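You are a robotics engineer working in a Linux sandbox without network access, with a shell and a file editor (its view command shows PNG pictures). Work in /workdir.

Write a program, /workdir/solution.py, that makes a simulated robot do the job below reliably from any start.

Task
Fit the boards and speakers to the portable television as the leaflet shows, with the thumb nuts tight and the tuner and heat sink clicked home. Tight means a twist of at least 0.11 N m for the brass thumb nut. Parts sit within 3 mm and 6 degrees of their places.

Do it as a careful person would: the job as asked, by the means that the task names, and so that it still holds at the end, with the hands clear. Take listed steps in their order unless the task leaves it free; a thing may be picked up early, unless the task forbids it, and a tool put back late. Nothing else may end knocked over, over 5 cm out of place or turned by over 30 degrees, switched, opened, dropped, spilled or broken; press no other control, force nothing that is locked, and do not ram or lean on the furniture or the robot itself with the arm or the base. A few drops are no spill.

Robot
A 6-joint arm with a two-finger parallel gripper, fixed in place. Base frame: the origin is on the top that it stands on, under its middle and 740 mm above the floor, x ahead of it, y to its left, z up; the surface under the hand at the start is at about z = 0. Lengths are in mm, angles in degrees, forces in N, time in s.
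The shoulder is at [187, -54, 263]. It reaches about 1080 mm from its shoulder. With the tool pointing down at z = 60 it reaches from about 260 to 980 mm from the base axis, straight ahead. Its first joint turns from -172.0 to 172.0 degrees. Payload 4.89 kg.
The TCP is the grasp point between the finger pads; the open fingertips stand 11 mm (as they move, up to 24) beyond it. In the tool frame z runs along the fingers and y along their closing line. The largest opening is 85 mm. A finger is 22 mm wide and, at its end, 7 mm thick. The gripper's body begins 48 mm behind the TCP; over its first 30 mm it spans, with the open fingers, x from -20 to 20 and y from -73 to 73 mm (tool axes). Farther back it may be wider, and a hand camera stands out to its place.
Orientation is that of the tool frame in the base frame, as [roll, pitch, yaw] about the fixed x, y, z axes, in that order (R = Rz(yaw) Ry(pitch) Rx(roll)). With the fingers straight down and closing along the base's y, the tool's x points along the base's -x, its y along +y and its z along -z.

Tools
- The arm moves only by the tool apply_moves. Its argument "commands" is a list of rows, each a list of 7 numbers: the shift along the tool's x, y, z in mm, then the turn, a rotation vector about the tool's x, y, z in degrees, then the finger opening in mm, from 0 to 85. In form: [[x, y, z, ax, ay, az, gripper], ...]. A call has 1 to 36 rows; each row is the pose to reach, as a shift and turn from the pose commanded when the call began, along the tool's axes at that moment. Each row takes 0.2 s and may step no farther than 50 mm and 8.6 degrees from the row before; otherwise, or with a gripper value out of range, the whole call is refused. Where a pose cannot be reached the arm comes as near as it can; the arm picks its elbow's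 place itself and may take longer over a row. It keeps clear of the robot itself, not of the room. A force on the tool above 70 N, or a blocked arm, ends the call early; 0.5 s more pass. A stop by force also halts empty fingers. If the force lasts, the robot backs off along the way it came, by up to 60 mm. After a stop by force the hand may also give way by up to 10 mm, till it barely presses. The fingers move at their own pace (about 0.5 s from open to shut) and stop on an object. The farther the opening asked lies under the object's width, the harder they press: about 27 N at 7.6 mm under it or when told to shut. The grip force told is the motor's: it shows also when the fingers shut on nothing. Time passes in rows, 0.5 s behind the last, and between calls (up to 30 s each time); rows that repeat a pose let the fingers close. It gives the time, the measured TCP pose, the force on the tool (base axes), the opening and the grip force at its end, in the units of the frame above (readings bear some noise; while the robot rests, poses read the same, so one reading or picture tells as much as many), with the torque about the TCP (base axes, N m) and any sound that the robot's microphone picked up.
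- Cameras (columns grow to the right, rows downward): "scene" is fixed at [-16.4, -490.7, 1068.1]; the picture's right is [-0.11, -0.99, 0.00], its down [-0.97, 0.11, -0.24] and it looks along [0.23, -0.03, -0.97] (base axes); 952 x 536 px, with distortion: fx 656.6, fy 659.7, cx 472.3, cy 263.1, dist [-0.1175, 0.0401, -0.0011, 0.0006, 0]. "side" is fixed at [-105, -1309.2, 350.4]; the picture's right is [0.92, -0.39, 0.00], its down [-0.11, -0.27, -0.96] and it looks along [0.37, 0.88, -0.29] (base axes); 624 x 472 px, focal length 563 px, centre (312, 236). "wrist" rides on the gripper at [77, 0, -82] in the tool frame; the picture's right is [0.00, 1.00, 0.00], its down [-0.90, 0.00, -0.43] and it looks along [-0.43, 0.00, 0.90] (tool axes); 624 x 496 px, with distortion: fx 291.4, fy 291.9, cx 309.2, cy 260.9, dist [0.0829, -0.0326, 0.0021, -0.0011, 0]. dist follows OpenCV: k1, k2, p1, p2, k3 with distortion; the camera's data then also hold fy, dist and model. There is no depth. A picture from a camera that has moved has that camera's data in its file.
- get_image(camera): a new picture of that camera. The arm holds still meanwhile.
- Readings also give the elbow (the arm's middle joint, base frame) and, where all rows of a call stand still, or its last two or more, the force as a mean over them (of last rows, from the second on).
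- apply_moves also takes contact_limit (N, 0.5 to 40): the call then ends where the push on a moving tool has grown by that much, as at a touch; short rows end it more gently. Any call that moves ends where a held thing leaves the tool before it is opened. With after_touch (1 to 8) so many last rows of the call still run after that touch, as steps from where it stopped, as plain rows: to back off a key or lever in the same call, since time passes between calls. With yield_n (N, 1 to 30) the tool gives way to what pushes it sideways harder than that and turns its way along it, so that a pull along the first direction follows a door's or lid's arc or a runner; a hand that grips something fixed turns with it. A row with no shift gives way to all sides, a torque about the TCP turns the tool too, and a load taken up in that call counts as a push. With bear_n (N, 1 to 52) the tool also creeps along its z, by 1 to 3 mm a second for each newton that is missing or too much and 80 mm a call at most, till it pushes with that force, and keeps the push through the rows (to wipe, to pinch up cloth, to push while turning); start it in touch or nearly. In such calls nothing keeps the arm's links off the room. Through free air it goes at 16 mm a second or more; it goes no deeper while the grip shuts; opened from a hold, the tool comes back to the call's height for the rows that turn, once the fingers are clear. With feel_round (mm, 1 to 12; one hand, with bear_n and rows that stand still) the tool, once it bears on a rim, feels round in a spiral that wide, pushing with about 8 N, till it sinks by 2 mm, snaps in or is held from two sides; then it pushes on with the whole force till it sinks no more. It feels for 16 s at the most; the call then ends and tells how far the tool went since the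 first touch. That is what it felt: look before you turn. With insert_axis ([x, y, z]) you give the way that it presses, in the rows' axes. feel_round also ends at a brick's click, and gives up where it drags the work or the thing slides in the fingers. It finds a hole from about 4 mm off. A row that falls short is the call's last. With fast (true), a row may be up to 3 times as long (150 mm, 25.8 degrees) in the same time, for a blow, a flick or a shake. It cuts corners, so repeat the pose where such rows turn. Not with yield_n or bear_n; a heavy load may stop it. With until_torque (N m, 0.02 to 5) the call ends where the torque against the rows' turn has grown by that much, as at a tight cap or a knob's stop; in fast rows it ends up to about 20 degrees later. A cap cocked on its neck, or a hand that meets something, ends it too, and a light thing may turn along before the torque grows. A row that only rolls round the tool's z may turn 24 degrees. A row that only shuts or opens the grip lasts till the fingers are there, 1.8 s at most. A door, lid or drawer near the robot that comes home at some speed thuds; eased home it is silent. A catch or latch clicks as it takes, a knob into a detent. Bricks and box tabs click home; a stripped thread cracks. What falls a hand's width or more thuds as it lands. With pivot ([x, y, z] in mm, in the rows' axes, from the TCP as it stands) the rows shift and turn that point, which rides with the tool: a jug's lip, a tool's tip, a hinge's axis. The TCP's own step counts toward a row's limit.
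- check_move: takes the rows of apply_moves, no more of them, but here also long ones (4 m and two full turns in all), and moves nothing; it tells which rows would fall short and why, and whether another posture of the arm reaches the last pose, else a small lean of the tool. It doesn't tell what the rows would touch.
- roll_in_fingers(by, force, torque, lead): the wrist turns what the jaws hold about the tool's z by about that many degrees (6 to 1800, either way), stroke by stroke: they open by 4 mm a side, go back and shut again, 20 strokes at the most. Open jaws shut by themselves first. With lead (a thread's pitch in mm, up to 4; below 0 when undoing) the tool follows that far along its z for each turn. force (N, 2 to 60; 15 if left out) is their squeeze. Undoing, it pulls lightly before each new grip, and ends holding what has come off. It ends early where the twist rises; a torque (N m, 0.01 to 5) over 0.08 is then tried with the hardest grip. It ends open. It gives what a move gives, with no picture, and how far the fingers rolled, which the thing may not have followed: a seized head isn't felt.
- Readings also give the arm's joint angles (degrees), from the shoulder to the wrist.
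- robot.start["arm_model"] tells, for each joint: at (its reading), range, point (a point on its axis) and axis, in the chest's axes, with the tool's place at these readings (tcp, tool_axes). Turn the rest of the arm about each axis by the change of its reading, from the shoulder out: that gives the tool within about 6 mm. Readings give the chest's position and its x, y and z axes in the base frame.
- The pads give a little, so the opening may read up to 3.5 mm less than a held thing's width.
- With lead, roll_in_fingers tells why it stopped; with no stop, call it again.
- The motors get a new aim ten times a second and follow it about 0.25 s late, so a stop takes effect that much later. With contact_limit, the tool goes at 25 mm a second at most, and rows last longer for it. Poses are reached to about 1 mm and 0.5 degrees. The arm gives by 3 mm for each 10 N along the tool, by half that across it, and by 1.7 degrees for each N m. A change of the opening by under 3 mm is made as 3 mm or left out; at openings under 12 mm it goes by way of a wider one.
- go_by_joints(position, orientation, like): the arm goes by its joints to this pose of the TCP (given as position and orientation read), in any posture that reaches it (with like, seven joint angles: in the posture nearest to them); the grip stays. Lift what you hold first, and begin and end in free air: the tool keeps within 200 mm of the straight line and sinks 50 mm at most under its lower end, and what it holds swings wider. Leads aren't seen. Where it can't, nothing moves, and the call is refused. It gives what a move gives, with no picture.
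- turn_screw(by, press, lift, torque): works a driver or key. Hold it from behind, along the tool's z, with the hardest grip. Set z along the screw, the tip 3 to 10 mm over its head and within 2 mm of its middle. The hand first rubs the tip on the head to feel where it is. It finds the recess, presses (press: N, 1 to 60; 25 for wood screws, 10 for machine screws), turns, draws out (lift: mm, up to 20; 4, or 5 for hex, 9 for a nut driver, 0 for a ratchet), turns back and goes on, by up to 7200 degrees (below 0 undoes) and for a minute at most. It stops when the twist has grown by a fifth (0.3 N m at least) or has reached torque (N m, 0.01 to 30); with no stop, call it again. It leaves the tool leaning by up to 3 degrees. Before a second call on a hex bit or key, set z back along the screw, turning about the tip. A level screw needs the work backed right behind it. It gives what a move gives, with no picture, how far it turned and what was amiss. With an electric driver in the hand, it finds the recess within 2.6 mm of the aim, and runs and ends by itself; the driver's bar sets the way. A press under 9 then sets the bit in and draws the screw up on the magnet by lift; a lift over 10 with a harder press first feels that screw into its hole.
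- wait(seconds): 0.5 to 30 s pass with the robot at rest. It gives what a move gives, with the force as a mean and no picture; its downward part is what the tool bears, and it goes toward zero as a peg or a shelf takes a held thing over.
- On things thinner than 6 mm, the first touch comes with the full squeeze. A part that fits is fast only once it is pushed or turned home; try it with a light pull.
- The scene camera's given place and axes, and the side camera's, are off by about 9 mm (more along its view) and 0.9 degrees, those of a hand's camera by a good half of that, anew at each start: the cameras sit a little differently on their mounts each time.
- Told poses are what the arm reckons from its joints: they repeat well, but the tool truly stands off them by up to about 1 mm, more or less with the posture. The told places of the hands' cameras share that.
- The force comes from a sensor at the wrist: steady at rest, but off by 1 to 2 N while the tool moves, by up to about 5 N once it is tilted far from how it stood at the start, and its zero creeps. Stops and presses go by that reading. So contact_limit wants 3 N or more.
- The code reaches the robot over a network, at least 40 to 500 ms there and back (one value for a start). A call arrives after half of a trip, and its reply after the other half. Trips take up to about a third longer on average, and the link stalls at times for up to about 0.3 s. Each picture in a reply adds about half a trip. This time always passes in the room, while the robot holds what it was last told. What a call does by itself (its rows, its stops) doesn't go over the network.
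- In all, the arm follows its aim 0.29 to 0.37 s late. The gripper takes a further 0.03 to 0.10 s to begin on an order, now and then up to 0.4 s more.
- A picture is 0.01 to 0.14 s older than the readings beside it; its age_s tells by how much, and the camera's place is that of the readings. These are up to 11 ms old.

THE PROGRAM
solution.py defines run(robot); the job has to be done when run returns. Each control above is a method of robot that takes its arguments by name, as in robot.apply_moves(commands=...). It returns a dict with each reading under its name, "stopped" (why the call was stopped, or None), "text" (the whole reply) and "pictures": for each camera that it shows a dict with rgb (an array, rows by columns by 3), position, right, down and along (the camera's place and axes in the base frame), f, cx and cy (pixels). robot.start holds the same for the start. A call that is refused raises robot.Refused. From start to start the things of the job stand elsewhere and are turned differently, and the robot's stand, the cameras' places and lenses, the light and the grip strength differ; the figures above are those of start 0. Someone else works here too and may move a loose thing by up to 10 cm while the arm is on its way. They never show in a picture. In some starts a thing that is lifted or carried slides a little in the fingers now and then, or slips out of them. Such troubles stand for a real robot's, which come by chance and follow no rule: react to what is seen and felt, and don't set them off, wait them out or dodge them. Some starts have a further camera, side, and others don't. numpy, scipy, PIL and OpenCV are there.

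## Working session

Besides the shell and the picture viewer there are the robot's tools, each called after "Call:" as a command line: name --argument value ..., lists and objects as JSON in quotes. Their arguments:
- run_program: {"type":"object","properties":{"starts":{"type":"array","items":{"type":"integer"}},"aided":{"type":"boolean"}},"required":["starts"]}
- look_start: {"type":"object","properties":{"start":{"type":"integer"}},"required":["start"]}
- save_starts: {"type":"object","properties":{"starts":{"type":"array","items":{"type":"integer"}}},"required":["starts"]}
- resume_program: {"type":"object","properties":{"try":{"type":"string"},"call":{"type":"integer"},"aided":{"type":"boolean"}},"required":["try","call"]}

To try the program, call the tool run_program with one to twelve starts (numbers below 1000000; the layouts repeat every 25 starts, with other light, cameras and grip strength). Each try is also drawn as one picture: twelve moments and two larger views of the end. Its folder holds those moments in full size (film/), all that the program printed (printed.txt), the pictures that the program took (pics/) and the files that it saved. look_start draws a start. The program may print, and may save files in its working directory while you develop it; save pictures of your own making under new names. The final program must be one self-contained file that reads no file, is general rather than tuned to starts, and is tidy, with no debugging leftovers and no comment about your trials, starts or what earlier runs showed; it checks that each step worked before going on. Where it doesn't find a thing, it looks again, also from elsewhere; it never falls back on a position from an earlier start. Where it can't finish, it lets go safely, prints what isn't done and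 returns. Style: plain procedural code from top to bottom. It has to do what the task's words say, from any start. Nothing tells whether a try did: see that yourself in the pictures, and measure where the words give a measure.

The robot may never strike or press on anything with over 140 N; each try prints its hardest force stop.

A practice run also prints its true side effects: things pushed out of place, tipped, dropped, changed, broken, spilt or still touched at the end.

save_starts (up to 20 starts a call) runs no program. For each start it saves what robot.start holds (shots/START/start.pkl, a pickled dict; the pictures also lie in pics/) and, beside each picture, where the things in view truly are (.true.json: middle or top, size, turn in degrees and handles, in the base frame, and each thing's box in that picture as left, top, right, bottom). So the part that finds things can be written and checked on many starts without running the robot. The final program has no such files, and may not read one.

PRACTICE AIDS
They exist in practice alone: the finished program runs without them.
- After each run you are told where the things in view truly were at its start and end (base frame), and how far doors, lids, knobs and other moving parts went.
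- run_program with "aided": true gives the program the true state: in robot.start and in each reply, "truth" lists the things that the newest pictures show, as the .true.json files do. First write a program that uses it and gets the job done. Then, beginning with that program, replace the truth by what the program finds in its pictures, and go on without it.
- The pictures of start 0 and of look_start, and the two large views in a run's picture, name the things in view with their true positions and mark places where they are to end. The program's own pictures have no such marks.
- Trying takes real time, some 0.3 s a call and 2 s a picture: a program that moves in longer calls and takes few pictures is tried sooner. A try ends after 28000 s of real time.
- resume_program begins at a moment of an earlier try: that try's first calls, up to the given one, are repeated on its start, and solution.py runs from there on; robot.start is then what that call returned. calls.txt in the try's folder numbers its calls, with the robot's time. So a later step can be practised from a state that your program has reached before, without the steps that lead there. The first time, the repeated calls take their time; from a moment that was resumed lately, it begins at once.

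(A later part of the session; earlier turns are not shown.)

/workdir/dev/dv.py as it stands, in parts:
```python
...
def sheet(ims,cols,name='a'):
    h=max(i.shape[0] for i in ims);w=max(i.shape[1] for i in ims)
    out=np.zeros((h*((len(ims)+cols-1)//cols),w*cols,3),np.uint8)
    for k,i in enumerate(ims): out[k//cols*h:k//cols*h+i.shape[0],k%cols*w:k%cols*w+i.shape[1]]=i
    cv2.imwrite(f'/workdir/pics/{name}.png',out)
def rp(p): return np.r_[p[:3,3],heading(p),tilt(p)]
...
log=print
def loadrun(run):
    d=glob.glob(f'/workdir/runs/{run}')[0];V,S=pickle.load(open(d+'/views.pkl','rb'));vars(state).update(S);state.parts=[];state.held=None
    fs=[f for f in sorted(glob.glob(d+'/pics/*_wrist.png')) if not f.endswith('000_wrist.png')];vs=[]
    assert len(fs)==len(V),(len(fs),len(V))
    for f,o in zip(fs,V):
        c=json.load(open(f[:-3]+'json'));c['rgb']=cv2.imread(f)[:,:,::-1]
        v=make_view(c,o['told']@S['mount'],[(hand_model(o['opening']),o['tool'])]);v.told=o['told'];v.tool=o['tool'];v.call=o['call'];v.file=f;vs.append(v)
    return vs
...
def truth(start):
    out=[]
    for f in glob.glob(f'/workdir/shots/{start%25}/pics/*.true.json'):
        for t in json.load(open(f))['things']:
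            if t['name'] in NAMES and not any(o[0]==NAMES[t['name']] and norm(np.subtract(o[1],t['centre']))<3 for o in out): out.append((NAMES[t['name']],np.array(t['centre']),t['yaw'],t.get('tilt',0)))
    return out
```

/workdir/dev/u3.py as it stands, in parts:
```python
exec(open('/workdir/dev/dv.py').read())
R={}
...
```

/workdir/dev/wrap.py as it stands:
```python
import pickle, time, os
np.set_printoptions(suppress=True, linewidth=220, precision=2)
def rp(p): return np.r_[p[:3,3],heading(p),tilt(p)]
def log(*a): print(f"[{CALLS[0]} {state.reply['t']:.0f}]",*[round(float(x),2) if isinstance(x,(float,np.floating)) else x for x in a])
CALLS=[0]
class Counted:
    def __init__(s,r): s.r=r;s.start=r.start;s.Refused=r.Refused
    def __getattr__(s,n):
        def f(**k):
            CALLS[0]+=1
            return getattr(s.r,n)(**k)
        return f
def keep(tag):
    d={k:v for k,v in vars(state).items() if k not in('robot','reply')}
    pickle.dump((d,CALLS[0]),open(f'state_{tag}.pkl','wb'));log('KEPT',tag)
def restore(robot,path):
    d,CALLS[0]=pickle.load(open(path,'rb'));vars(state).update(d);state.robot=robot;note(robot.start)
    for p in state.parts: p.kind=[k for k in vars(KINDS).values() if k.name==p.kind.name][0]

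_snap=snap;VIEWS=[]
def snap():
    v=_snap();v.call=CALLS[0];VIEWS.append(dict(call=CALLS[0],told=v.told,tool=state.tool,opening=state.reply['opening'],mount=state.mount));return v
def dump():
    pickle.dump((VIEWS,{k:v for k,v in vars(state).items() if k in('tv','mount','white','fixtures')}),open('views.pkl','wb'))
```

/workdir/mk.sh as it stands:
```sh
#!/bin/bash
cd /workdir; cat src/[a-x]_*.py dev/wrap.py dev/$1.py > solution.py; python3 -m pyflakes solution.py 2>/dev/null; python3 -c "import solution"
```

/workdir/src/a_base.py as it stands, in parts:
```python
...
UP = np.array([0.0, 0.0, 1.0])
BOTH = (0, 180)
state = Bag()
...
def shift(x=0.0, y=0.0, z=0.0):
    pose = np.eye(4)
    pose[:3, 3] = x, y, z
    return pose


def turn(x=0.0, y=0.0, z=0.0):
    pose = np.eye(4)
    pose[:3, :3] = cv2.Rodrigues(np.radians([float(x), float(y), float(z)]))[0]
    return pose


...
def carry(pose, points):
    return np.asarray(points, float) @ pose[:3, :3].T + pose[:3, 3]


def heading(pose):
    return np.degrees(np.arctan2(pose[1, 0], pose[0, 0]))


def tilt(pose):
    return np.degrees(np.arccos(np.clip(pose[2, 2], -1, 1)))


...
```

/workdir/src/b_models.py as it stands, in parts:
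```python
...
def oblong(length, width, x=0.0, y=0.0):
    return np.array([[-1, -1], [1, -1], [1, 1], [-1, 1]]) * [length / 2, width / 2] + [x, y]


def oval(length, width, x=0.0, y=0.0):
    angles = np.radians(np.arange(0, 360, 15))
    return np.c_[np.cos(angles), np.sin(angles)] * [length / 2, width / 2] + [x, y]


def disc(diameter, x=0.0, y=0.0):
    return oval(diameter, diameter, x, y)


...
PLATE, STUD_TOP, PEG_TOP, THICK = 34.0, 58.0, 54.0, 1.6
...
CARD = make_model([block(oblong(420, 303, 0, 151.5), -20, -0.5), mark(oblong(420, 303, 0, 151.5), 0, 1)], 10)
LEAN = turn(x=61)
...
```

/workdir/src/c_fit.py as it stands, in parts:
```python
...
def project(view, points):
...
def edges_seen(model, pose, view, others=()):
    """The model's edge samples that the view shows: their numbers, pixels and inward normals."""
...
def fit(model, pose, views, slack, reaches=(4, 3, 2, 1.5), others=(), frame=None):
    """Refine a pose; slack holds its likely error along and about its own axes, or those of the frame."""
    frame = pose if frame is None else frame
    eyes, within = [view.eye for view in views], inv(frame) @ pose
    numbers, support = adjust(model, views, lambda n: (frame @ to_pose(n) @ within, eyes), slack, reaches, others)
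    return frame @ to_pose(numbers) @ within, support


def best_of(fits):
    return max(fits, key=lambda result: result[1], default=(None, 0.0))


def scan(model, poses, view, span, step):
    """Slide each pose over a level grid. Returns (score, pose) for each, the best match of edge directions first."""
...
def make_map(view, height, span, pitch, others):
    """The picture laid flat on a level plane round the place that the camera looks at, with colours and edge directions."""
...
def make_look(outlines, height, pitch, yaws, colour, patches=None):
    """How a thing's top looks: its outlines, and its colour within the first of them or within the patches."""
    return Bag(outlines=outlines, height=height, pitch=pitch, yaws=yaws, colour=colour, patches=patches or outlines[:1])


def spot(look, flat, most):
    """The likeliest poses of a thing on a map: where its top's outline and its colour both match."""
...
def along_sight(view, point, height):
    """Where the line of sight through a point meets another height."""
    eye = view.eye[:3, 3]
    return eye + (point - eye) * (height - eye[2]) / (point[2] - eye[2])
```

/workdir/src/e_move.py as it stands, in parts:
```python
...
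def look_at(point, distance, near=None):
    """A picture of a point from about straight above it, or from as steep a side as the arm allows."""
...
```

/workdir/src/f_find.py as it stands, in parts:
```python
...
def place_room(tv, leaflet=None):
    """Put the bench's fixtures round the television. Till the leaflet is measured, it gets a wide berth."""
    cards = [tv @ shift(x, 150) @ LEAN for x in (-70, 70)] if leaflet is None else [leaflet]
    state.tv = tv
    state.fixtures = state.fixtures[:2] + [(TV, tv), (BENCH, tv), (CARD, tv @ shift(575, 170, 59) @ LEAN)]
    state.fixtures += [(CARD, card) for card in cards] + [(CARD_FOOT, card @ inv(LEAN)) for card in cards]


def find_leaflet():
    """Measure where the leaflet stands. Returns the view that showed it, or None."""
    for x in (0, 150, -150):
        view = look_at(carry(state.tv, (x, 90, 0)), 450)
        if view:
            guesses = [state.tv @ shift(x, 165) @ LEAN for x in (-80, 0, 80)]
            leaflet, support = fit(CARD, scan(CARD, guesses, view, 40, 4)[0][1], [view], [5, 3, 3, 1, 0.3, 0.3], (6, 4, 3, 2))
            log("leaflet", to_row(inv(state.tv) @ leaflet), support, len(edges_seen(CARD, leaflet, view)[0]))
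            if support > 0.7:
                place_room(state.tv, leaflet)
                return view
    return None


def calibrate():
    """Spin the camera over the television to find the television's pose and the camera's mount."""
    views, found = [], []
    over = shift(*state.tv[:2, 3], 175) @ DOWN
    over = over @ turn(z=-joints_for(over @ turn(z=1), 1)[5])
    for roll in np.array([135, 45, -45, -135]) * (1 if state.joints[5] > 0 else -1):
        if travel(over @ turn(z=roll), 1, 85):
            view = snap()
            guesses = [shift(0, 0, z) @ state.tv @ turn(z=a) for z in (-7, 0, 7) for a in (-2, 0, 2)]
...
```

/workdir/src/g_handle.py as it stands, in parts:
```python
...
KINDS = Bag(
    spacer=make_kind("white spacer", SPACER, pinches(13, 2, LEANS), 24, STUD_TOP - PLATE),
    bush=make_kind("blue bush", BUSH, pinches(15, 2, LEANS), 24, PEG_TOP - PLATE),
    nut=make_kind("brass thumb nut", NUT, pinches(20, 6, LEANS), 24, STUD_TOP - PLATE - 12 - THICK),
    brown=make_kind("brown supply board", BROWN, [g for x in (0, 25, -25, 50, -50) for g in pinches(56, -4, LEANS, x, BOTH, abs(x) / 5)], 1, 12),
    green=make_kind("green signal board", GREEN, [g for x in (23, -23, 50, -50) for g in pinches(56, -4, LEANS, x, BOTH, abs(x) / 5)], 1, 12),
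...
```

Call:
run_program --starts '[136,146,102,103,109,118,122]'

```text
start 136: the program ran to its end; ended at 40 s after 34 calls; force stops 0; side effects: none; picture: runs/016_start136/film.png
truly, at the start (base frame, mm): white spacer middle [505.0, -156.0, 6.0], turned -113.0 degrees; blue bush middle [493.0, -110.0, 5.0], turned 20.0 degrees; white spacer middle [227.0, -41.0, 6.0], turned -33.0 degrees; blue bush middle [372.0, -213.0, 5.0], turned -104.0 degrees; white spacer middle [418.0, -44.0, 6.0], turned -120.0 degrees; blue bush middle [292.0, -212.0, 5.0], turned 173.0 degrees; white spacer middle [318.0, -118.0, 6.0], turned 146.0 degrees; blue bush middle [376.0, -247.0, 5.0], turned -178.0 degrees; slim speaker middle [1013.0, -428.0, 12.0], turned 25.0 degrees; slim speaker middle [286.0, -464.0, 12.0], turned 87.0 degrees; brown supply board middle [870.0, -282.0, 28.0], turned -90.0 degrees; green signal board middle [1020.0, -281.0, 11.0], turned 178.0 degrees; brass thumb nut middle [395.0, -348.0, 7.0], turned 64.0 degrees; brass thumb nut middle [343.0, -498.0, 7.0], turned 43.0 degrees; brass thumb nut middle [201.0, -301.0, 7.0], turned 175.0 degrees; brass thumb nut middle [304.0, -559.0, 7.0], turned 98.0 degrees
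truly, at the end (base frame, mm): white spacer middle [505.0, -156.0, 6.0], turned -113.0 degrees; blue bush middle [493.0, -110.0, 5.0], turned 20.0 degrees; white spacer middle [227.0, -41.0, 6.0], turned -33.0 degrees; blue bush middle [372.0, -213.0, 5.0], turned -104.0 degrees; white spacer middle [418.0, -44.0, 6.0], turned -120.0 degrees; blue bush middle [292.0, -212.0, 5.0], turned 173.0 degrees; white spacer middle [318.0, -118.0, 6.0], turned 146.0 degrees; blue bush middle [376.0, -247.0, 5.0], turned -178.0 degrees; slim speaker middle [1013.0, -428.0, 12.0], turned 25.0 degrees; slim speaker middle [286.0, -464.0, 12.0], turned 87.0 degrees; brown supply board middle [870.0, -282.0, 28.0], turned -90.0 degrees; green signal board middle [1020.0, -281.0, 11.0], turned 178.0 degrees; brass thumb nut middle [395.0, -348.0, 7.0], turned 64.0 degrees; brass thumb nut middle [343.0, -498.0, 7.0], turned 43.0 degrees; brass thumb nut middle [201.0, -301.0, 7.0], turned 175.0 degrees; silver tuner middle [380.0, -422.0, 8.0], turned 86.0 degrees
[4 4] tv -20 [np.float64(0.51), np.float64(0.88)]
[7 10] cal [ 608.38 -318.4    -6.94 -179.98    0.06] 0.8
[10 14] cal [ 608.41 -315.44   -6.95 -179.98    0.06] 0.75
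[13 17] cal [ 611.58 -315.38   -6.98 -179.98    0.02] 0.75
[16 21] cal [ 611.23 -318.79   -7.63 -179.96    0.18] 0.79
[16 21] calibrated [ 609.95 -316.93    0.   -179.93    0.  ] [-1.97  4.15 -5.73 -0.03  0.06 -0.03] 0.78 [ 0.02 -0.07]
[19 24] leaflet [  0.58 132.27   1.1   60.98  -0.     0.07] 0.78 69
[22 27] survey [   0. -240.    0.] True 1 0.1
[25 30] survey [ 330. -200.    0.] True 1 0.2
[28 33] survey [330. 130.   0.] True 1 0.0
[31 38] survey [-370.  150.    0.] True 1 15.0
[34 40] survey [-370.  -80.    0.] True 1 14.9

start 146: the program ran to its end; ended at 44 s after 40 calls; force stops 0; side effects: none; picture: runs/016_start146/film.png
truly, at the start (base frame, mm): white spacer middle [241.0, -735.0, 6.0], turned -43.0 degrees; blue bush middle [94.0, -692.0, 5.0], turned 171.0 degrees; white spacer middle [99.0, -545.0, 6.0], turned -160.0 degrees; blue bush middle [111.0, -510.0, 5.0], turned 21.0 degrees; white spacer middle [185.0, -692.0, 6.0], turned 105.0 degrees; blue bush middle [193.0, -657.0, 5.0], turned -106.0 degrees; white spacer middle [227.0, -842.0, 6.0], turned -147.0 degrees; blue bush middle [260.0, -633.0, 5.0], turned -180.0 degrees; slim speaker middle [515.0, -100.0, 12.0], turned -155.0 degrees; slim speaker middle [591.0, -690.0, 12.0], turned 28.0 degrees; brown supply board middle [118.0, -364.0, 12.0], turned 69.0 degrees; green signal board middle [317.0, 25.0, 16.0], turned -180.0 degrees; brass thumb nut middle [291.0, -832.0, 7.0], turned -13.0 degrees; brass thumb nut middle [413.0, -641.0, 7.0], turned -79.0 degrees; brass thumb nut middle [366.0, -598.0, 7.0], turned 55.0 degrees; brass thumb nut middle [437.0, -801.0, 7.0], turned 120.0 degrees
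truly, at the end (base frame, mm): white spacer middle [241.0, -735.0, 6.0], turned -43.0 degrees; blue bush middle [94.0, -692.0, 5.0], turned 171.0 degrees; white spacer middle [99.0, -545.0, 6.0], turned -160.0 degrees; blue bush middle [111.0, -510.0, 5.0], turned 21.0 degrees; white spacer middle [185.0, -692.0, 6.0], turned 105.0 degrees; blue bush middle [193.0, -657.0, 5.0], turned -106.0 degrees; white spacer middle [227.0, -842.0, 6.0], turned -147.0 degrees; blue bush middle [260.0, -633.0, 5.0], turned -180.0 degrees; slim speaker middle [515.0, -100.0, 12.0], turned -155.0 degrees; slim speaker middle [591.0, -690.0, 12.0], turned 28.0 degrees; brown supply board middle [118.0, -364.0, 12.0], turned 69.0 degrees; green signal board middle [317.0, 25.0, 16.0], turned -180.0 degrees; brass thumb nut middle [291.0, -832.0, 7.0], turned -13.0 degrees; brass thumb nut middle [413.0, -641.0, 7.0], turned -79.0 degrees; brass thumb nut middle [366.0, -598.0, 7.0], turned 55.0 degrees; brass thumb nut middle [437.0, -801.0, 7.0], turned 120.0 degrees
[4 3] tv -20 [np.float64(0.49), np.float64(0.91)]
[7 8] cal [ 310.17 -397.9     7.4   -90.17    0.48] 0.78
[10 12] cal [ 309.75 -383.16    7.15  -90.17    0.35] 0.76
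[13 16] cal [ 324.24 -382.71    7.54  -90.15    0.45] 0.81
[16 20] cal [ 324.67 -397.27    7.56  -90.15    0.51] 0.76
[16 20] calibrated [ 317.19 -390.27    0.    -90.12    0.  ] [-1.36  3.83 10.83 -0.45 -0.25 -0.17] 0.79 [-0.   -0.02]
[19 23] leaflet [ -3.72 165.53  -0.42  59.73   0.07  -0.12] 0.55 62
[22 25] leaflet [ -1.34 165.23   1.04  61.16   0.07  -0.11] 0.59 63
[25 28] leaflet [-34.01 130.7    0.83  61.38   0.04   0.15] 0.62 69
NO LEAFLET
[28 30] survey [-370.  150.    0.] True 1 0.22
[31 34] survey [-370.  -80.    0.] True 1 0.32
[34 38] survey [   0. -240.    0.] True 1 0.22
[37 40] survey [ 330. -200.    0.] True 1 0.22
[40 44] survey [330. 130.   0.] True 1 0.28

start 102: the program ran to its end; ended at 50 s after 34 calls; force stops 0; side effects: none; picture: runs/016_start102/film.png
truly, at the start (base frame, mm): white spacer middle [182.0, -644.0, 6.0], turned 125.0 degrees; blue bush middle [139.0, -574.0, 5.0], turned 167.0 degrees; white spacer middle [207.0, -608.0, 6.0], turned -66.0 degrees; blue bush middle [136.0, -803.0, 5.0], turned 129.0 degrees; white spacer middle [172.0, -712.0, 6.0], turned -39.0 degrees; blue bush middle [243.0, -624.0, 5.0], turned -122.0 degrees; white spacer middle [20.0, -584.0, 6.0], turned -26.0 degrees; blue bush middle [44.0, -490.0, 5.0], turned -89.0 degrees; slim speaker middle [453.0, -101.0, 12.0], turned -107.0 degrees; slim speaker middle [493.0, -681.0, 12.0], turned 174.0 degrees; brown supply board middle [282.0, -130.0, 28.0], turned 0.0 degrees; green signal board middle [334.0, 34.0, 18.0], turned 70.0 degrees; brass thumb nut middle [286.0, -706.0, 7.0], turned 22.0 degrees; brass thumb nut middle [297.0, -630.0, 7.0], turned 60.0 degrees; brass thumb nut middle [410.0, -740.0, 7.0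], turned 51.0 degrees; brass thumb nut middle [389.0, -680.0, 7.0], turned 90.0 degrees
truly, at the end (base frame, mm): white spacer middle [182.0, -644.0, 6.0], turned 125.0 degrees; blue bush middle [139.0, -574.0, 5.0], turned 167.0 degrees; white spacer middle [207.0, -608.0, 6.0], turned -66.0 degrees; blue bush middle [136.0, -803.0, 5.0], turned 129.0 degrees; white spacer middle [172.0, -712.0, 6.0], turned -39.0 degrees; blue bush middle [243.0, -624.0, 5.0], turned -122.0 degrees; white spacer middle [20.0, -584.0, 6.0], turned -26.0 degrees; blue bush middle [44.0, -490.0, 5.0], turned -89.0 degrees; slim speaker middle [453.0, -101.0, 12.0], turned -107.0 degrees; slim speaker middle [493.0, -681.0, 12.0], turned 174.0 degrees; brown supply board middle [282.0, -130.0, 28.0], turned 0.0 degrees; green signal board middle [334.0, 34.0, 18.0], turned 70.0 degrees; brass thumb nut middle [286.0, -706.0, 7.0], turned 22.0 degrees; brass thumb nut middle [297.0, -630.0, 7.0], turned 60.0 degrees; brass thumb nut middle [410.0, -740.0, 7.0], turned 51.0 degrees; brass thumb nut middle [389.0, -680.0, 7.0], turned 90.0 degrees
[4 4] tv -20 [np.float64(0.48), np.float64(0.93), np.float64(0.17), np.float64(0.2)]
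[7 10] cal [ 313.13 -392.68    7.77  -89.99    0.45] 0.84
[10 15] cal [ 315.62 -386.23    7.84  -89.99    0.4 ] 0.77
[13 20] cal [ 321.9  -388.66    7.81  -89.96    0.43] 0.86
[16 25] cal [ 319.56 -395.08    7.96  -89.98    0.57] 0.78
[16 25] calibrated [ 317.56 -390.66    0.    -89.91    0.  ] [-1.93 -1.82  8.49 -0.42 -0.21 -0.18] 0.81 [ 0.05 -0.1 ]
[19 29] leaflet [ 31.78 131.41   0.09  60.96  -0.01  -0.03] 0.72 69
[22 32] survey [   0. -240.    0.] True 1 15.0
[25 36] survey [ 330. -200.    0.] True 1 0.42
[28 40] survey [330. 130.   0.] True 1 0.22
[31 45] survey [-370.  150.    0.] True 1 0.2
[34 49] survey [-370.  -80.    0.] True 1 0.36

start 103: the program ran to its end; ended at 47 s after 34 calls; force stops 0; side effects: none; picture: runs/016_start103/film.png
truly, at the start (base frame, mm): white spacer middle [141.0, -630.0, 6.0], turned -37.0 degrees; blue bush middle [2.0, -566.0, 5.0], turned 127.0 degrees; white spacer middle [94.0, -557.0, 6.0], turned 162.0 degrees; blue bush middle [152.0, -516.0, 5.0], turned 55.0 degrees; white spacer middle [140.0, -694.0, 6.0], turned -42.0 degrees; blue bush middle [167.0, -758.0, 5.0], turned 151.0 degrees; white spacer middle [187.0, -658.0, 6.0], turned -44.0 degrees; blue bush middle [270.0, -620.0, 5.0], turned -4.0 degrees; slim speaker middle [484.0, -108.0, 12.0], turned -25.0 degrees; slim speaker middle [418.0, -697.0, 12.0], turned -82.0 degrees; brown supply board middle [282.0, -130.0, 28.0], turned 0.0 degrees; green signal board middle [334.0, 33.0, 7.0], turned 179.0 degrees; brass thumb nut middle [317.0, -619.0, 7.0], turned 88.0 degrees; brass thumb nut middle [298.0, -806.0, 7.0], turned -125.0 degrees; brass thumb nut middle [436.0, -598.0, 7.0], turned 1.0 degrees; brass thumb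 nut middle [526.0, -683.0, 7.0], turned 155.0 degrees
truly, at the end (base frame, mm): white spacer middle [141.0, -630.0, 6.0], turned -37.0 degrees; blue bush middle [2.0, -566.0, 5.0], turned 127.0 degrees; white spacer middle [94.0, -557.0, 6.0], turned 162.0 degrees; blue bush middle [152.0, -516.0, 5.0], turned 55.0 degrees; white spacer middle [140.0, -694.0, 6.0], turned -42.0 degrees; blue bush middle [167.0, -758.0, 5.0], turned 151.0 degrees; white spacer middle [187.0, -658.0, 6.0], turned -44.0 degrees; blue bush middle [270.0, -620.0, 5.0], turned -4.0 degrees; slim speaker middle [484.0, -108.0, 12.0], turned -25.0 degrees; slim speaker middle [418.0, -697.0, 12.0], turned -82.0 degrees; brown supply board middle [282.0, -130.0, 28.0], turned 0.0 degrees; green signal board middle [334.0, 33.0, 7.0], turned 179.0 degrees; brass thumb nut middle [317.0, -619.0, 7.0], turned 88.0 degrees; brass thumb nut middle [298.0, -806.0, 7.0], turned -125.0 degrees; brass thumb nut middle [436.0, -598.0, 7.0], turned 1.0 degrees; brass thumb nut middle [526.0, -683.0, 7.0], turned 155.0 degrees
[4 4] tv -20 [np.float64(0.49), np.float64(0.92)]
[7 9] cal [ 312.34 -398.38    1.53  -90.09    0.48] 0.8
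[10 14] cal [ 309.1  -384.76    1.55  -90.07    0.51] 0.75
[13 19] cal [ 322.43 -381.44    1.87  -90.04    0.62] 0.83
[16 23] cal [ 325.75 -394.91    1.81  -90.04    0.55] 0.79
[16 23] calibrated [ 317.35 -389.9     0.    -90.01    0.  ] [ 1.95  7.35  5.78 -0.17 -0.49 -0.29] 0.8 [-0.04  0.02]
[19 27] leaflet [ -3.61 172.66  -0.1   60.23   0.06  -0.02] 0.97 61
[22 30] survey [   0. -240.    0.] True 1 14.8
[25 34] survey [ 330. -200.    0.] True 1 0.2
[28 37] survey [330. 130.   0.] True 1 0.3
[31 43] survey [-370.  150.    0.] True 1 0.14
[34 46] survey [-370.  -80.    0.] True 1 0.0

start 109: the program ran to its end; ended at 47 s after 34 calls; force stops 0; side effects: none; picture: runs/016_start109/film.png
truly, at the start (base frame, mm): white spacer middle [182.0, -669.0, 6.0], turned -74.0 degrees; blue bush middle [229.0, -676.0, 5.0], turned 60.0 degrees; white spacer middle [138.0, -708.0, 6.0], turned 121.0 degrees; blue bush middle [90.0, -732.0, 5.0], turned 21.0 degrees; white spacer middle [127.0, -592.0, 6.0], turned 117.0 degrees; blue bush middle [167.0, -836.0, 5.0], turned -41.0 degrees; white spacer middle [217.0, -843.0, 6.0], turned 67.0 degrees; blue bush middle [210.0, -724.0, 5.0], turned 92.0 degrees; slim speaker middle [510.0, -29.0, 12.0], turned 135.0 degrees; slim speaker middle [423.0, -716.0, 12.0], turned -86.0 degrees; brown supply board middle [282.0, -180.0, 28.0], turned 0.0 degrees; green signal board middle [296.0, -6.0, 10.0], turned -83.0 degrees; brass thumb nut middle [315.0, -662.0, 7.0], turned -129.0 degrees; brass thumb nut middle [364.0, -809.0, 7.0], turned 134.0 degrees; brass thumb nut middle [285.0, -720.0, 7.0], turned -150.0 degrees; brass thumb nut middle [367.0, -658.0, 7.0], turned 1.0 degrees
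truly, at the end (base frame, mm): white spacer middle [182.0, -669.0, 6.0], turned -74.0 degrees; blue bush middle [229.0, -676.0, 5.0], turned 60.0 degrees; white spacer middle [138.0, -708.0, 6.0], turned 121.0 degrees; blue bush middle [90.0, -732.0, 5.0], turned 21.0 degrees; white spacer middle [127.0, -592.0, 6.0], turned 117.0 degrees; blue bush middle [167.0, -836.0, 5.0], turned -41.0 degrees; white spacer middle [217.0, -843.0, 6.0], turned 67.0 degrees; blue bush middle [210.0, -724.0, 5.0], turned 92.0 degrees; slim speaker middle [510.0, -29.0, 12.0], turned 135.0 degrees; slim speaker middle [423.0, -716.0, 12.0], turned -86.0 degrees; brown supply board middle [282.0, -180.0, 28.0], turned 0.0 degrees; green signal board middle [296.0, -6.0, 10.0], turned -83.0 degrees; brass thumb nut middle [315.0, -662.0, 7.0], turned -129.0 degrees; brass thumb nut middle [364.0, -809.0, 7.0], turned 134.0 degrees; brass thumb nut middle [285.0, -720.0, 7.0], turned -150.0 degrees; brass thumb nut middle [367.0, -658.0, 7.0], turned 1.0 degrees
[4 5] tv -50 [np.float64(0.47), np.float64(0.83)]
[7 11] cal [ 318.08 -439.8     6.76  -89.65    0.43] 0.76
[10 15] cal [ 317.52 -440.83    6.09  -89.7     0.54] 0.7
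[13 20] cal [ 316.35 -439.62    6.61  -89.64    0.29] 0.78
[16 24] cal [ 317.33 -438.59    6.8   -89.64    0.25] 0.73
[16 24] calibrated [ 317.26 -439.66    0.    -89.63    0.  ] [ 0.74 -1.29  6.09  0.44  0.03 -0.02] 0.73 [ 0.02 -0.04]
[19 28] leaflet [-53.1  160.69   4.02  60.82   0.46   0.69] 0.96 65
[22 31] survey [   0. -240.    0.] True 1 0.3
[25 35] survey [ 330. -200.    0.] True 1 0.14
[28 38] survey [330. 130.   0.] True 1 0.1
[31 44] survey [-370.  150.    0.] True 1 0.36
[34 47] survey [-370.  -80.    0.] True 1 0.2

start 118: the program ran to its end; ended at 53 s after 35 calls; force stops 0; side effects: none; picture: runs/016_start118/film.png
truly, at the start (base frame, mm): white spacer middle [424.0, -264.0, 6.0], turned -139.0 degrees; blue bush middle [326.0, -155.0, 5.0], turned 30.0 degrees; white spacer middle [415.0, -201.0, 6.0], turned 161.0 degrees; blue bush middle [486.0, -121.0, 5.0], turned -38.0 degrees; white spacer middle [490.0, -294.0, 6.0], turned -97.0 degrees; blue bush middle [447.0, -175.0, 5.0], turned -94.0 degrees; white spacer middle [534.0, -335.0, 6.0], turned 44.0 degrees; blue bush middle [356.0, -277.0, 5.0], turned 29.0 degrees; slim speaker middle [164.0, 523.0, 12.0], turned -50.0 degrees; slim speaker middle [658.0, -53.0, 12.0], turned -50.0 degrees; brown supply board middle [150.0, 249.0, 28.0], turned 45.0 degrees; green signal board middle [86.0, 313.0, 23.0], turned 45.0 degrees; brass thumb nut middle [653.0, -213.0, 7.0], turned 57.0 degrees; brass thumb nut middle [561.0, -27.0, 7.0], turned 21.0 degrees; brass thumb nut middle [653.0, 28.0, 7.0], turned -46.0 degrees; brass thumb nut middle [760.0, 46.0, 7.0], turned 55.0 degrees
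truly, at the end (base frame, mm): white spacer middle [424.0, -264.0, 6.0], turned -139.0 degrees; blue bush middle [326.0, -155.0, 5.0], turned 30.0 degrees; white spacer middle [415.0, -201.0, 6.0], turned 161.0 degrees; blue bush middle [486.0, -121.0, 5.0], turned -38.0 degrees; white spacer middle [490.0, -294.0, 6.0], turned -97.0 degrees; blue bush middle [447.0, -175.0, 5.0], turned -94.0 degrees; white spacer middle [534.0, -335.0, 6.0], turned 44.0 degrees; blue bush middle [356.0, -277.0, 5.0], turned 29.0 degrees; slim speaker middle [164.0, 523.0, 12.0], turned -50.0 degrees; slim speaker middle [658.0, -53.0, 12.0], turned -50.0 degrees; brown supply board middle [150.0, 249.0, 28.0], turned 45.0 degrees; green signal board middle [86.0, 313.0, 23.0], turned 45.0 degrees; brass thumb nut middle [653.0, -213.0, 7.0], turned 57.0 degrees; brass thumb nut middle [561.0, -27.0, 7.0], turned 21.0 degrees; brass thumb nut middle [653.0, 28.0, 7.0], turned -46.0 degrees; brass thumb nut middle [760.0, 46.0, 7.0], turned 55.0 degrees
[4 4] tv 10 [np.float64(0.52), np.float64(0.89), np.float64(0.17), np.float64(0.12)]
[7 11] cal [353.7   84.89   7.25 -44.5    0.11] 0.81
[10 16] cal [353.14  94.63   7.67 -44.42   0.4 ] 0.74
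[13 21] cal [362.86  95.27   7.63 -44.46   0.34] 0.76
[16 26] cal [363.72  85.63   7.57 -44.42   0.3 ] 0.79
[16 26] calibrated [358.34  90.1    0.   -44.44   0.  ] [-5.27 -1.48  7.54  0.15 -0.32 -0.14] 0.78 [ 0.02 -0.06]
[19 30] leaflet [-92.35 169.04   0.26  60.38  -0.1   -0.01] 0.98 64
[22 34] survey [   0. -240.    0.] True 1 14.7
[25 38] survey [ 330. -200.    0.] True 1 0.22
[28 42] survey [330. 130.   0.] True 1 0.28
[31 48] survey [-370.  150.    0.] True 1 0.4
[35 52] survey [-370.  -80.    0.] True 1 14.8

start 122: the program ran to its end; ended at 42 s after 34 calls; force stops 0; side effects: none; picture: runs/016_start122/film.png
truly, at the start (base frame, mm): white spacer middle [632.0, -362.0, 6.0], turned -101.0 degrees; blue bush middle [595.0, -311.0, 5.0], turned -6.0 degrees; white spacer middle [463.0, -438.0, 6.0], turned -118.0 degrees; blue bush middle [618.0, -277.0, 5.0], turned -158.0 degrees; white spacer middle [438.0, -290.0, 6.0], turned 16.0 degrees; blue bush middle [666.0, -404.0, 5.0], turned -127.0 degrees; white spacer middle [575.0, -439.0, 6.0], turned -3.0 degrees; blue bush middle [483.0, -318.0, 5.0], turned -179.0 degrees; slim speaker middle [332.0, 331.0, 12.0], turned 158.0 degrees; slim speaker middle [832.0, -120.0, 12.0], turned 93.0 degrees; brown supply board middle [291.0, 107.0, 28.0], turned 45.0 degrees; green signal board middle [184.0, 222.0, 11.0], turned -64.0 degrees; brass thumb nut middle [706.0, -143.0, 7.0], turned 124.0 degrees; brass thumb nut middle [765.0, -250.0, 7.0], turned 158.0 degrees; brass thumb nut middle [802.0, -289.0, 7.0], turned 2.0 degrees; brass thumb nut middle [666.0, -174.0, 7.0], turned -176.0 degrees
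truly, at the end (base frame, mm): white spacer middle [632.0, -362.0, 6.0], turned -101.0 degrees; blue bush middle [595.0, -311.0, 5.0], turned -6.0 degrees; white spacer middle [463.0, -438.0, 6.0], turned -118.0 degrees; blue bush middle [618.0, -277.0, 5.0], turned -158.0 degrees; white spacer middle [438.0, -290.0, 6.0], turned 16.0 degrees; blue bush middle [666.0, -404.0, 5.0], turned -127.0 degrees; white spacer middle [575.0, -439.0, 6.0], turned -3.0 degrees; blue bush middle [483.0, -318.0, 5.0], turned -179.0 degrees; slim speaker middle [332.0, 331.0, 12.0], turned 158.0 degrees; slim speaker middle [832.0, -120.0, 12.0], turned 93.0 degrees; brown supply board middle [291.0, 107.0, 28.0], turned 45.0 degrees; green signal board middle [184.0, 222.0, 11.0], turned -64.0 degrees; brass thumb nut middle [706.0, -143.0, 7.0], turned 124.0 degrees; brass thumb nut middle [765.0, -250.0, 7.0], turned 158.0 degrees; brass thumb nut middle [802.0, -289.0, 7.0], turned 2.0 degrees; brass thumb nut middle [666.0, -174.0, 7.0], turned -176.0 degrees
[4 3] tv 10 [np.float64(0.48), np.float64(0.9), np.float64(0.13), np.float64(0.16)]
[7 10] cal [498.45 -54.41   1.44 -45.06   0.04] 0.8
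[10 14] cal [497.43 -50.64   0.91 -45.02   0.13] 0.76
[13 18] cal [500.85 -49.01   1.49 -45.01   0.08] 0.77
[16 22] cal [502.31 -52.97   1.82 -45.01   0.05] 0.78
[16 22] calibrated [499.7  -51.74   0.   -45.02   0.  ] [-2.16  0.82  2.24 -0.07  0.01 -0.  ] 0.78 [ 0.03 -0.04]
[19 25] leaflet [-18.64 152.89   4.32  60.33  -0.35  -0.53] 0.98 75
[22 28] survey [   0. -240.    0.] True 1 0.32
[25 31] survey [ 330. -200.    0.] True 1 0.14
[28 34] survey [330. 130.   0.] True 1 0.2
[31 39] survey [-370.  150.    0.] True 1 0.3
[34 42] survey [-370.  -80.    0.] True 1 0.14
```

```bash
cd /workdir && for d in runs/016*; do echo $d; grep -v 'True' $d/log.txt | cut -c1-140 ; done
```

```text
runs/016_start102
runs/016_start103
runs/016_start109
runs/016_start118
runs/016_start122
runs/016_start136
runs/016_start146grep: runs/016_start102/log.txt: No such file or directory
grep: runs/016_start103/log.txt: No such file or directory
grep: runs/016_start109/log.txt: No such file or directory
grep: runs/016_start118/log.txt: No such file or directory
grep: runs/016_start122/log.txt: No such file or directory
grep: runs/016_start136/log.txt: No such file or directory
grep: runs/016_start146/log.txt: No such file or directory
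```

```bash
cd /workdir && python3 - <<'E'
s=open('dev/wrap.py').read()
s=s.replace("for x in a])\nCALLS","for x in a],file=open('log.txt','a'))\nCALLS")
open('dev/wrap.py','w').write(s)
E
cat > dev/u4.py <<'E'
exec(open('/workdir/dev/dv.py').read())
ims=[]
for run in ['016_start136','016_start146','016_start102']:
    vs=loadrun(run);v=vs[5]
    guesses = [state.tv @ shift(x, 165) @ LEAN for x in (-80, 0, 80)]
    leaflet, support = fit(CARD, scan(CARD, guesses, v, 40, 4)[0][1], [v], [5, 3, 3, 1, 0.3, 0.3], (6, 4, 3, 2))
    im=v.rgb[:,:,::-1].astype(np.uint8).copy()
    for q in edges_seen(CARD,leaflet,v)[1]: cv2.circle(im,tuple(q.round().astype(int)),2,(255,0,255),-1)
    ims.append(im)
sheet(ims,3)
E
python3 dev/u4.py
```

```text
(no output)
```

View /workdir/pics/a.png

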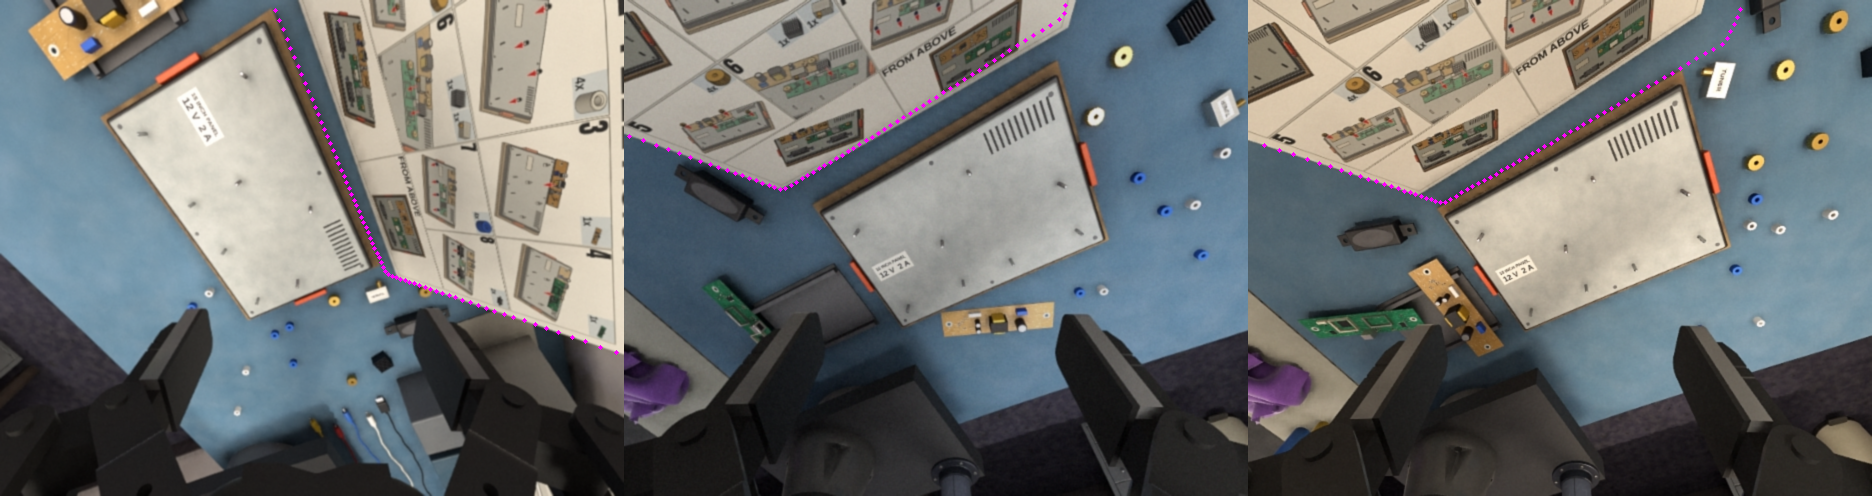

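```bash
cd /workdir && python3 - <<'E'
s=open('src/f_find.py').read()
a=s.index('def find_leaflet');b=s.index('def calibrate')
s=s[:a]+'''def fit_leaflet(view):
    guesses = [state.tv @ shift(x, 166) @ turn(z=yaw) @ LEAN for x in range(-125, 126, 50) for yaw in range(-9, 10, 3)]
    return best_of(fit(CARD, pose, [view], [5, 3, 2, 0.7, 1, 1], (6, 4, 3, 2)) for _, pose in scan(CARD, guesses, view, 24, 4)[:8])


def find_leaflet():
    """Measure where the leaflet stands, so that the hand may work close to it."""
    for x in (0, 150, -150):
        view = look_at(carry(state.tv, (x, 90, 0)), 450)
        leaflet, support = fit_leaflet(view) if view else (None, 0)
        log("leaflet", support)
        if support > 0.85:
            place_room(state.tv, leaflet)
            return


'''+s[b:]
open('src/f_find.py','w').write(s)
E
cat > dev/u4.py <<'E'
exec(open('/workdir/dev/dv.py').read())
for run in sorted(glob.glob('/workdir/runs/016*')):
    vs=loadrun(run.split('/')[-1]);v=vs[5]
    p,s=fit_leaflet(v);print(run[-3:],rp(inv(state.tv)@p),s)
E
python3 dev/u4.py
```

```text
102 [  8.73 164.11  -0.14   1.84  60.8 ] 0.9577797359942725
103 [ -2.31 172.67  -0.16   0.06  60.75] 0.9696786360545413
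109 [-52.19 160.74   2.53   0.91  61.08] 0.954290753936013
118 [-92.75 169.05   0.2   -0.08  60.86] 0.9790537578516472
122 [-19.   152.9    3.79  -0.68  60.55] 0.965690623579074
136 [ 14.2  154.61   1.35  -2.01  60.78] 0.9813754789152835
146 [ -2.91 160.62   2.87  -1.94  60.99] 0.974108296194636
```

```bash
cd /workdir && cat > dev/u5.py <<'E'
exec(open('/workdir/dev/dv.py').read())
import time
ANY=(-3,3)
LOOKS=dict(
 brown=make_look([oblong(200,56)],THICK,3,range(0,180,3),[(0.07,0.45),(-0.6,-0.15),ANY]),
 green=make_look([oblong(200,56)],THICK,3,range(0,180,3),[(-0.9,-0.18),(-0.5,0.0),ANY]),
 speaker=make_look([oval(62,28),oblong(74,34)],24,2,range(0,180,8),[(-0.12,0.16),(-0.12,0.16),(-2,0.25)]),
 tuner=make_look([oblong(35.7,23.7)],16,1,range(0,180,10),[(-0.12,0.16),(-0.14,0.14),(0.0,3)]),
 sink=make_look([oblong(30,30)],18,1,range(0,90,10),[(-0.25,0.25),(-0.25,0.25),(-3,-0.35)]),
 nut=make_look([disc(19.7)],14,1,[0],[(-0.12,0.45),(-0.9,0.1),(-0.6,3)]),
 bush=make_look([disc(15)],10,1,[0],[(-0.8,-0.28),(0.33,0.9),ANY]),
 spacer=make_look([disc(13)],12,1,[0],[(-0.14,0.16),(-0.14,0.16),(0.0,3)]))
rows=[]
for run in sorted(glob.glob('/workdir/runs/01[456]*')):
    n=int(run[-3:])
    if n in(111,121): continue
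    vs=loadrun(run.split('/')[-1]);T=truth(n);t0=time.time()
    for v in vs[-5:]:
        flat=make_map(v,13,330,1,state.fixtures)
        for k,look in LOOKS.items():
            kind=getattr(KINDS,k)
            for f in spot(look,flat,6 if len(kind.spins)>2 else 3):
                board=k in('brown','green')
                gs=[shift(*along_sight(v,f.point,z+look.height)-look.height*UP)@turn(z=f.yaw+a) for z in ((2,16) if board else (0,)) for a in (BOTH if board else (0,))]
                sl=[4,4,8,8,5,3] if board else [3,3,0,0,0,5*(len(look.yaws)>1)]
                p,s=best_of(fit(kind.model,g,[v],sl,(6,4,3,2,1.5) if board else (3,2,1.5),state.fixtures) for g in gs)
                d=[(norm(t[1][:2]-p[:2,3]),t) for t in T if t[0]==k];e,t=min(d,key=lambda a:a[0],default=(999,None))
                rows.append((k,n,v.call,f.score,s,e,carry(inv(state.tv),p[:3,3]),heading(p),tilt(p),t,norm(p[:3,3]-v.eye[:3,3]),p,v.file))
    print(n,time.time()-t0,end='; ')
pickle.dump(rows,open('/tmp/rows.pkl','wb'))
for k in LOOKS:
    good=np.array([(r[3],r[4],r[5]) for r in rows if r[0]==k and r[5]<6]).reshape(-1,3);bad=np.array([(r[3],r[4]) for r in rows if r[0]==k and r[5]>=6])
    print('\n',k,len(good),len(bad))
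    if len(good): print(' good',*[np.percentile(good[:,j],[0,5,25,50,100]) for j in range(3)])
    print(' bad',*[np.percentile(bad[:,j],[50,75,90,97,100]) for j in range(2)])
E
python3 dev/u5.py
```

```text
104 17.138203144073486; 110 19.310913801193237; 112 19.088974237442017; 114 18.172412872314453; 119 18.89409828186035; 102 18.764016151428223; 103 18.296743869781494; 109 16.72389268875122; 118 19.229243278503418; 122 19.12295889854431; 136 17.749593496322632; 146 18.517931699752808; 
 brown 29 53
 good [0.08 0.11 0.21 0.34 0.41] [0.85 0.87 0.9  0.91 0.96] [0.17 0.23 0.53 0.96 5.87]
 bad [0.1  0.11 0.12 0.13 0.13] [0.42 0.49 0.55 0.68 0.9 ]

 green 22 41
 good [0.21 0.27 0.28 0.3  0.37] [0.48 0.64 0.84 0.87 0.93] [0.22 0.47 0.58 0.97 5.27]
 bad [0.09 0.1  0.11 0.16 0.21] [0.36 0.39 0.42 0.46 0.48]

 speaker 34 141
 good [0.21 0.51 0.56 0.58 0.65] [0.58 0.62 0.68 0.72 0.91] [0.25 0.39 0.72 1.11 3.86]
 bad [0.23 0.29 0.32 0.44 0.47] [0.27 0.31 0.36 0.38 0.4 ]

 tuner 2 142
 good [0.71 0.71 0.73 0.75 0.8 ] [0.67 0.68 0.71 0.75 0.83] [4.37 4.39 4.46 4.54 4.72]
 bad [0.28 0.39 0.78 0.83 0.88] [0.36 0.46 0.75 0.88 0.92]

 sink 0 180
 bad [0.26 0.37 0.52 0.71 0.83] [0.4  0.52 0.69 0.76 0.96]

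 nut 78 282
 good [0.58 0.71 0.8  0.87 0.94] [0.86 0.89 0.9  0.91 0.98] [0.17 0.3  0.85 1.3  4.71]
 bad [0.36 0.41 0.45 0.5  0.9 ] [0.47 0.53 0.6  0.71 0.92]

 bush 119 77
 good [0.11 0.17 0.4  0.55 0.78] [0.42 0.7  0.85 0.89 0.95] [0.07 0.37 0.76 1.27 5.84]
 bad [0.29 0.38 0.48 0.51 0.55] [0.68 0.76 0.78 0.82 0.88]

 spacer 100 247
 good [0.1  0.65 0.79 0.8  0.87] [0.45 0.76 0.9  0.92 0.98] [0.06 0.27 0.58 1.07 5.75]
 bad [0.46 0.51 0.57 0.85 0.91] [0.61 0.82 0.89 0.96 0.98]
```

```bash
cd /workdir && cat > dev/u6.py <<'E'
exec(open('/workdir/dev/dv.py').read())
rows=pickle.load(open('/tmp/rows.pkl','rb'));cache={}
def view(r):
    run=r[-1].split('/')[3]
    if run not in cache: cache[run]=loadrun(run)
    return [v for v in cache[run] if v.file==r[-1]][0]
def tile(r):
    v=view(r);k=getattr(KINDS,r[0]);c=project(v,r[-2][:3,3]+8*UP);h=max(k.model.boxes[0,3]*1.3,22)*291/r[-3]
    M=np.array([[1,0,h-c[0]],[0,1,h-c[1]]])*50/h
    im=cv2.warpAffine(v.rgb[:,:,::-1].astype(np.uint8),M,(100,100),flags=cv2.INTER_CUBIC)
    cv2.putText(im,f'{r[3]:.2f} {r[4]:.2f}',(1,11),0,.42,(0,255,255));cv2.putText(im,f'{r[0]} {min(r[5],999):.0f}',(1,96),0,.42,(0,255,255));return im
ims=[]
for k in ('brown','green','speaker','nut','bush','spacer'):
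    R=sorted([r for r in rows if r[0]==k],key=lambda r:-r[3]*r[4])
    ims+=[tile(r) for r in [r for r in R if r[5]>=6][:12]+[r for r in R if r[5]<6][-6:]]
for k in ('tuner','sink'):
    R=sorted([r for r in rows if r[0]==k],key=lambda r:-r[3]*r[4]);ims+=[tile(r) for r in R[:36]]
sheet(ims,18)
E
python3 dev/u6.py
```

```text
(no output)
```

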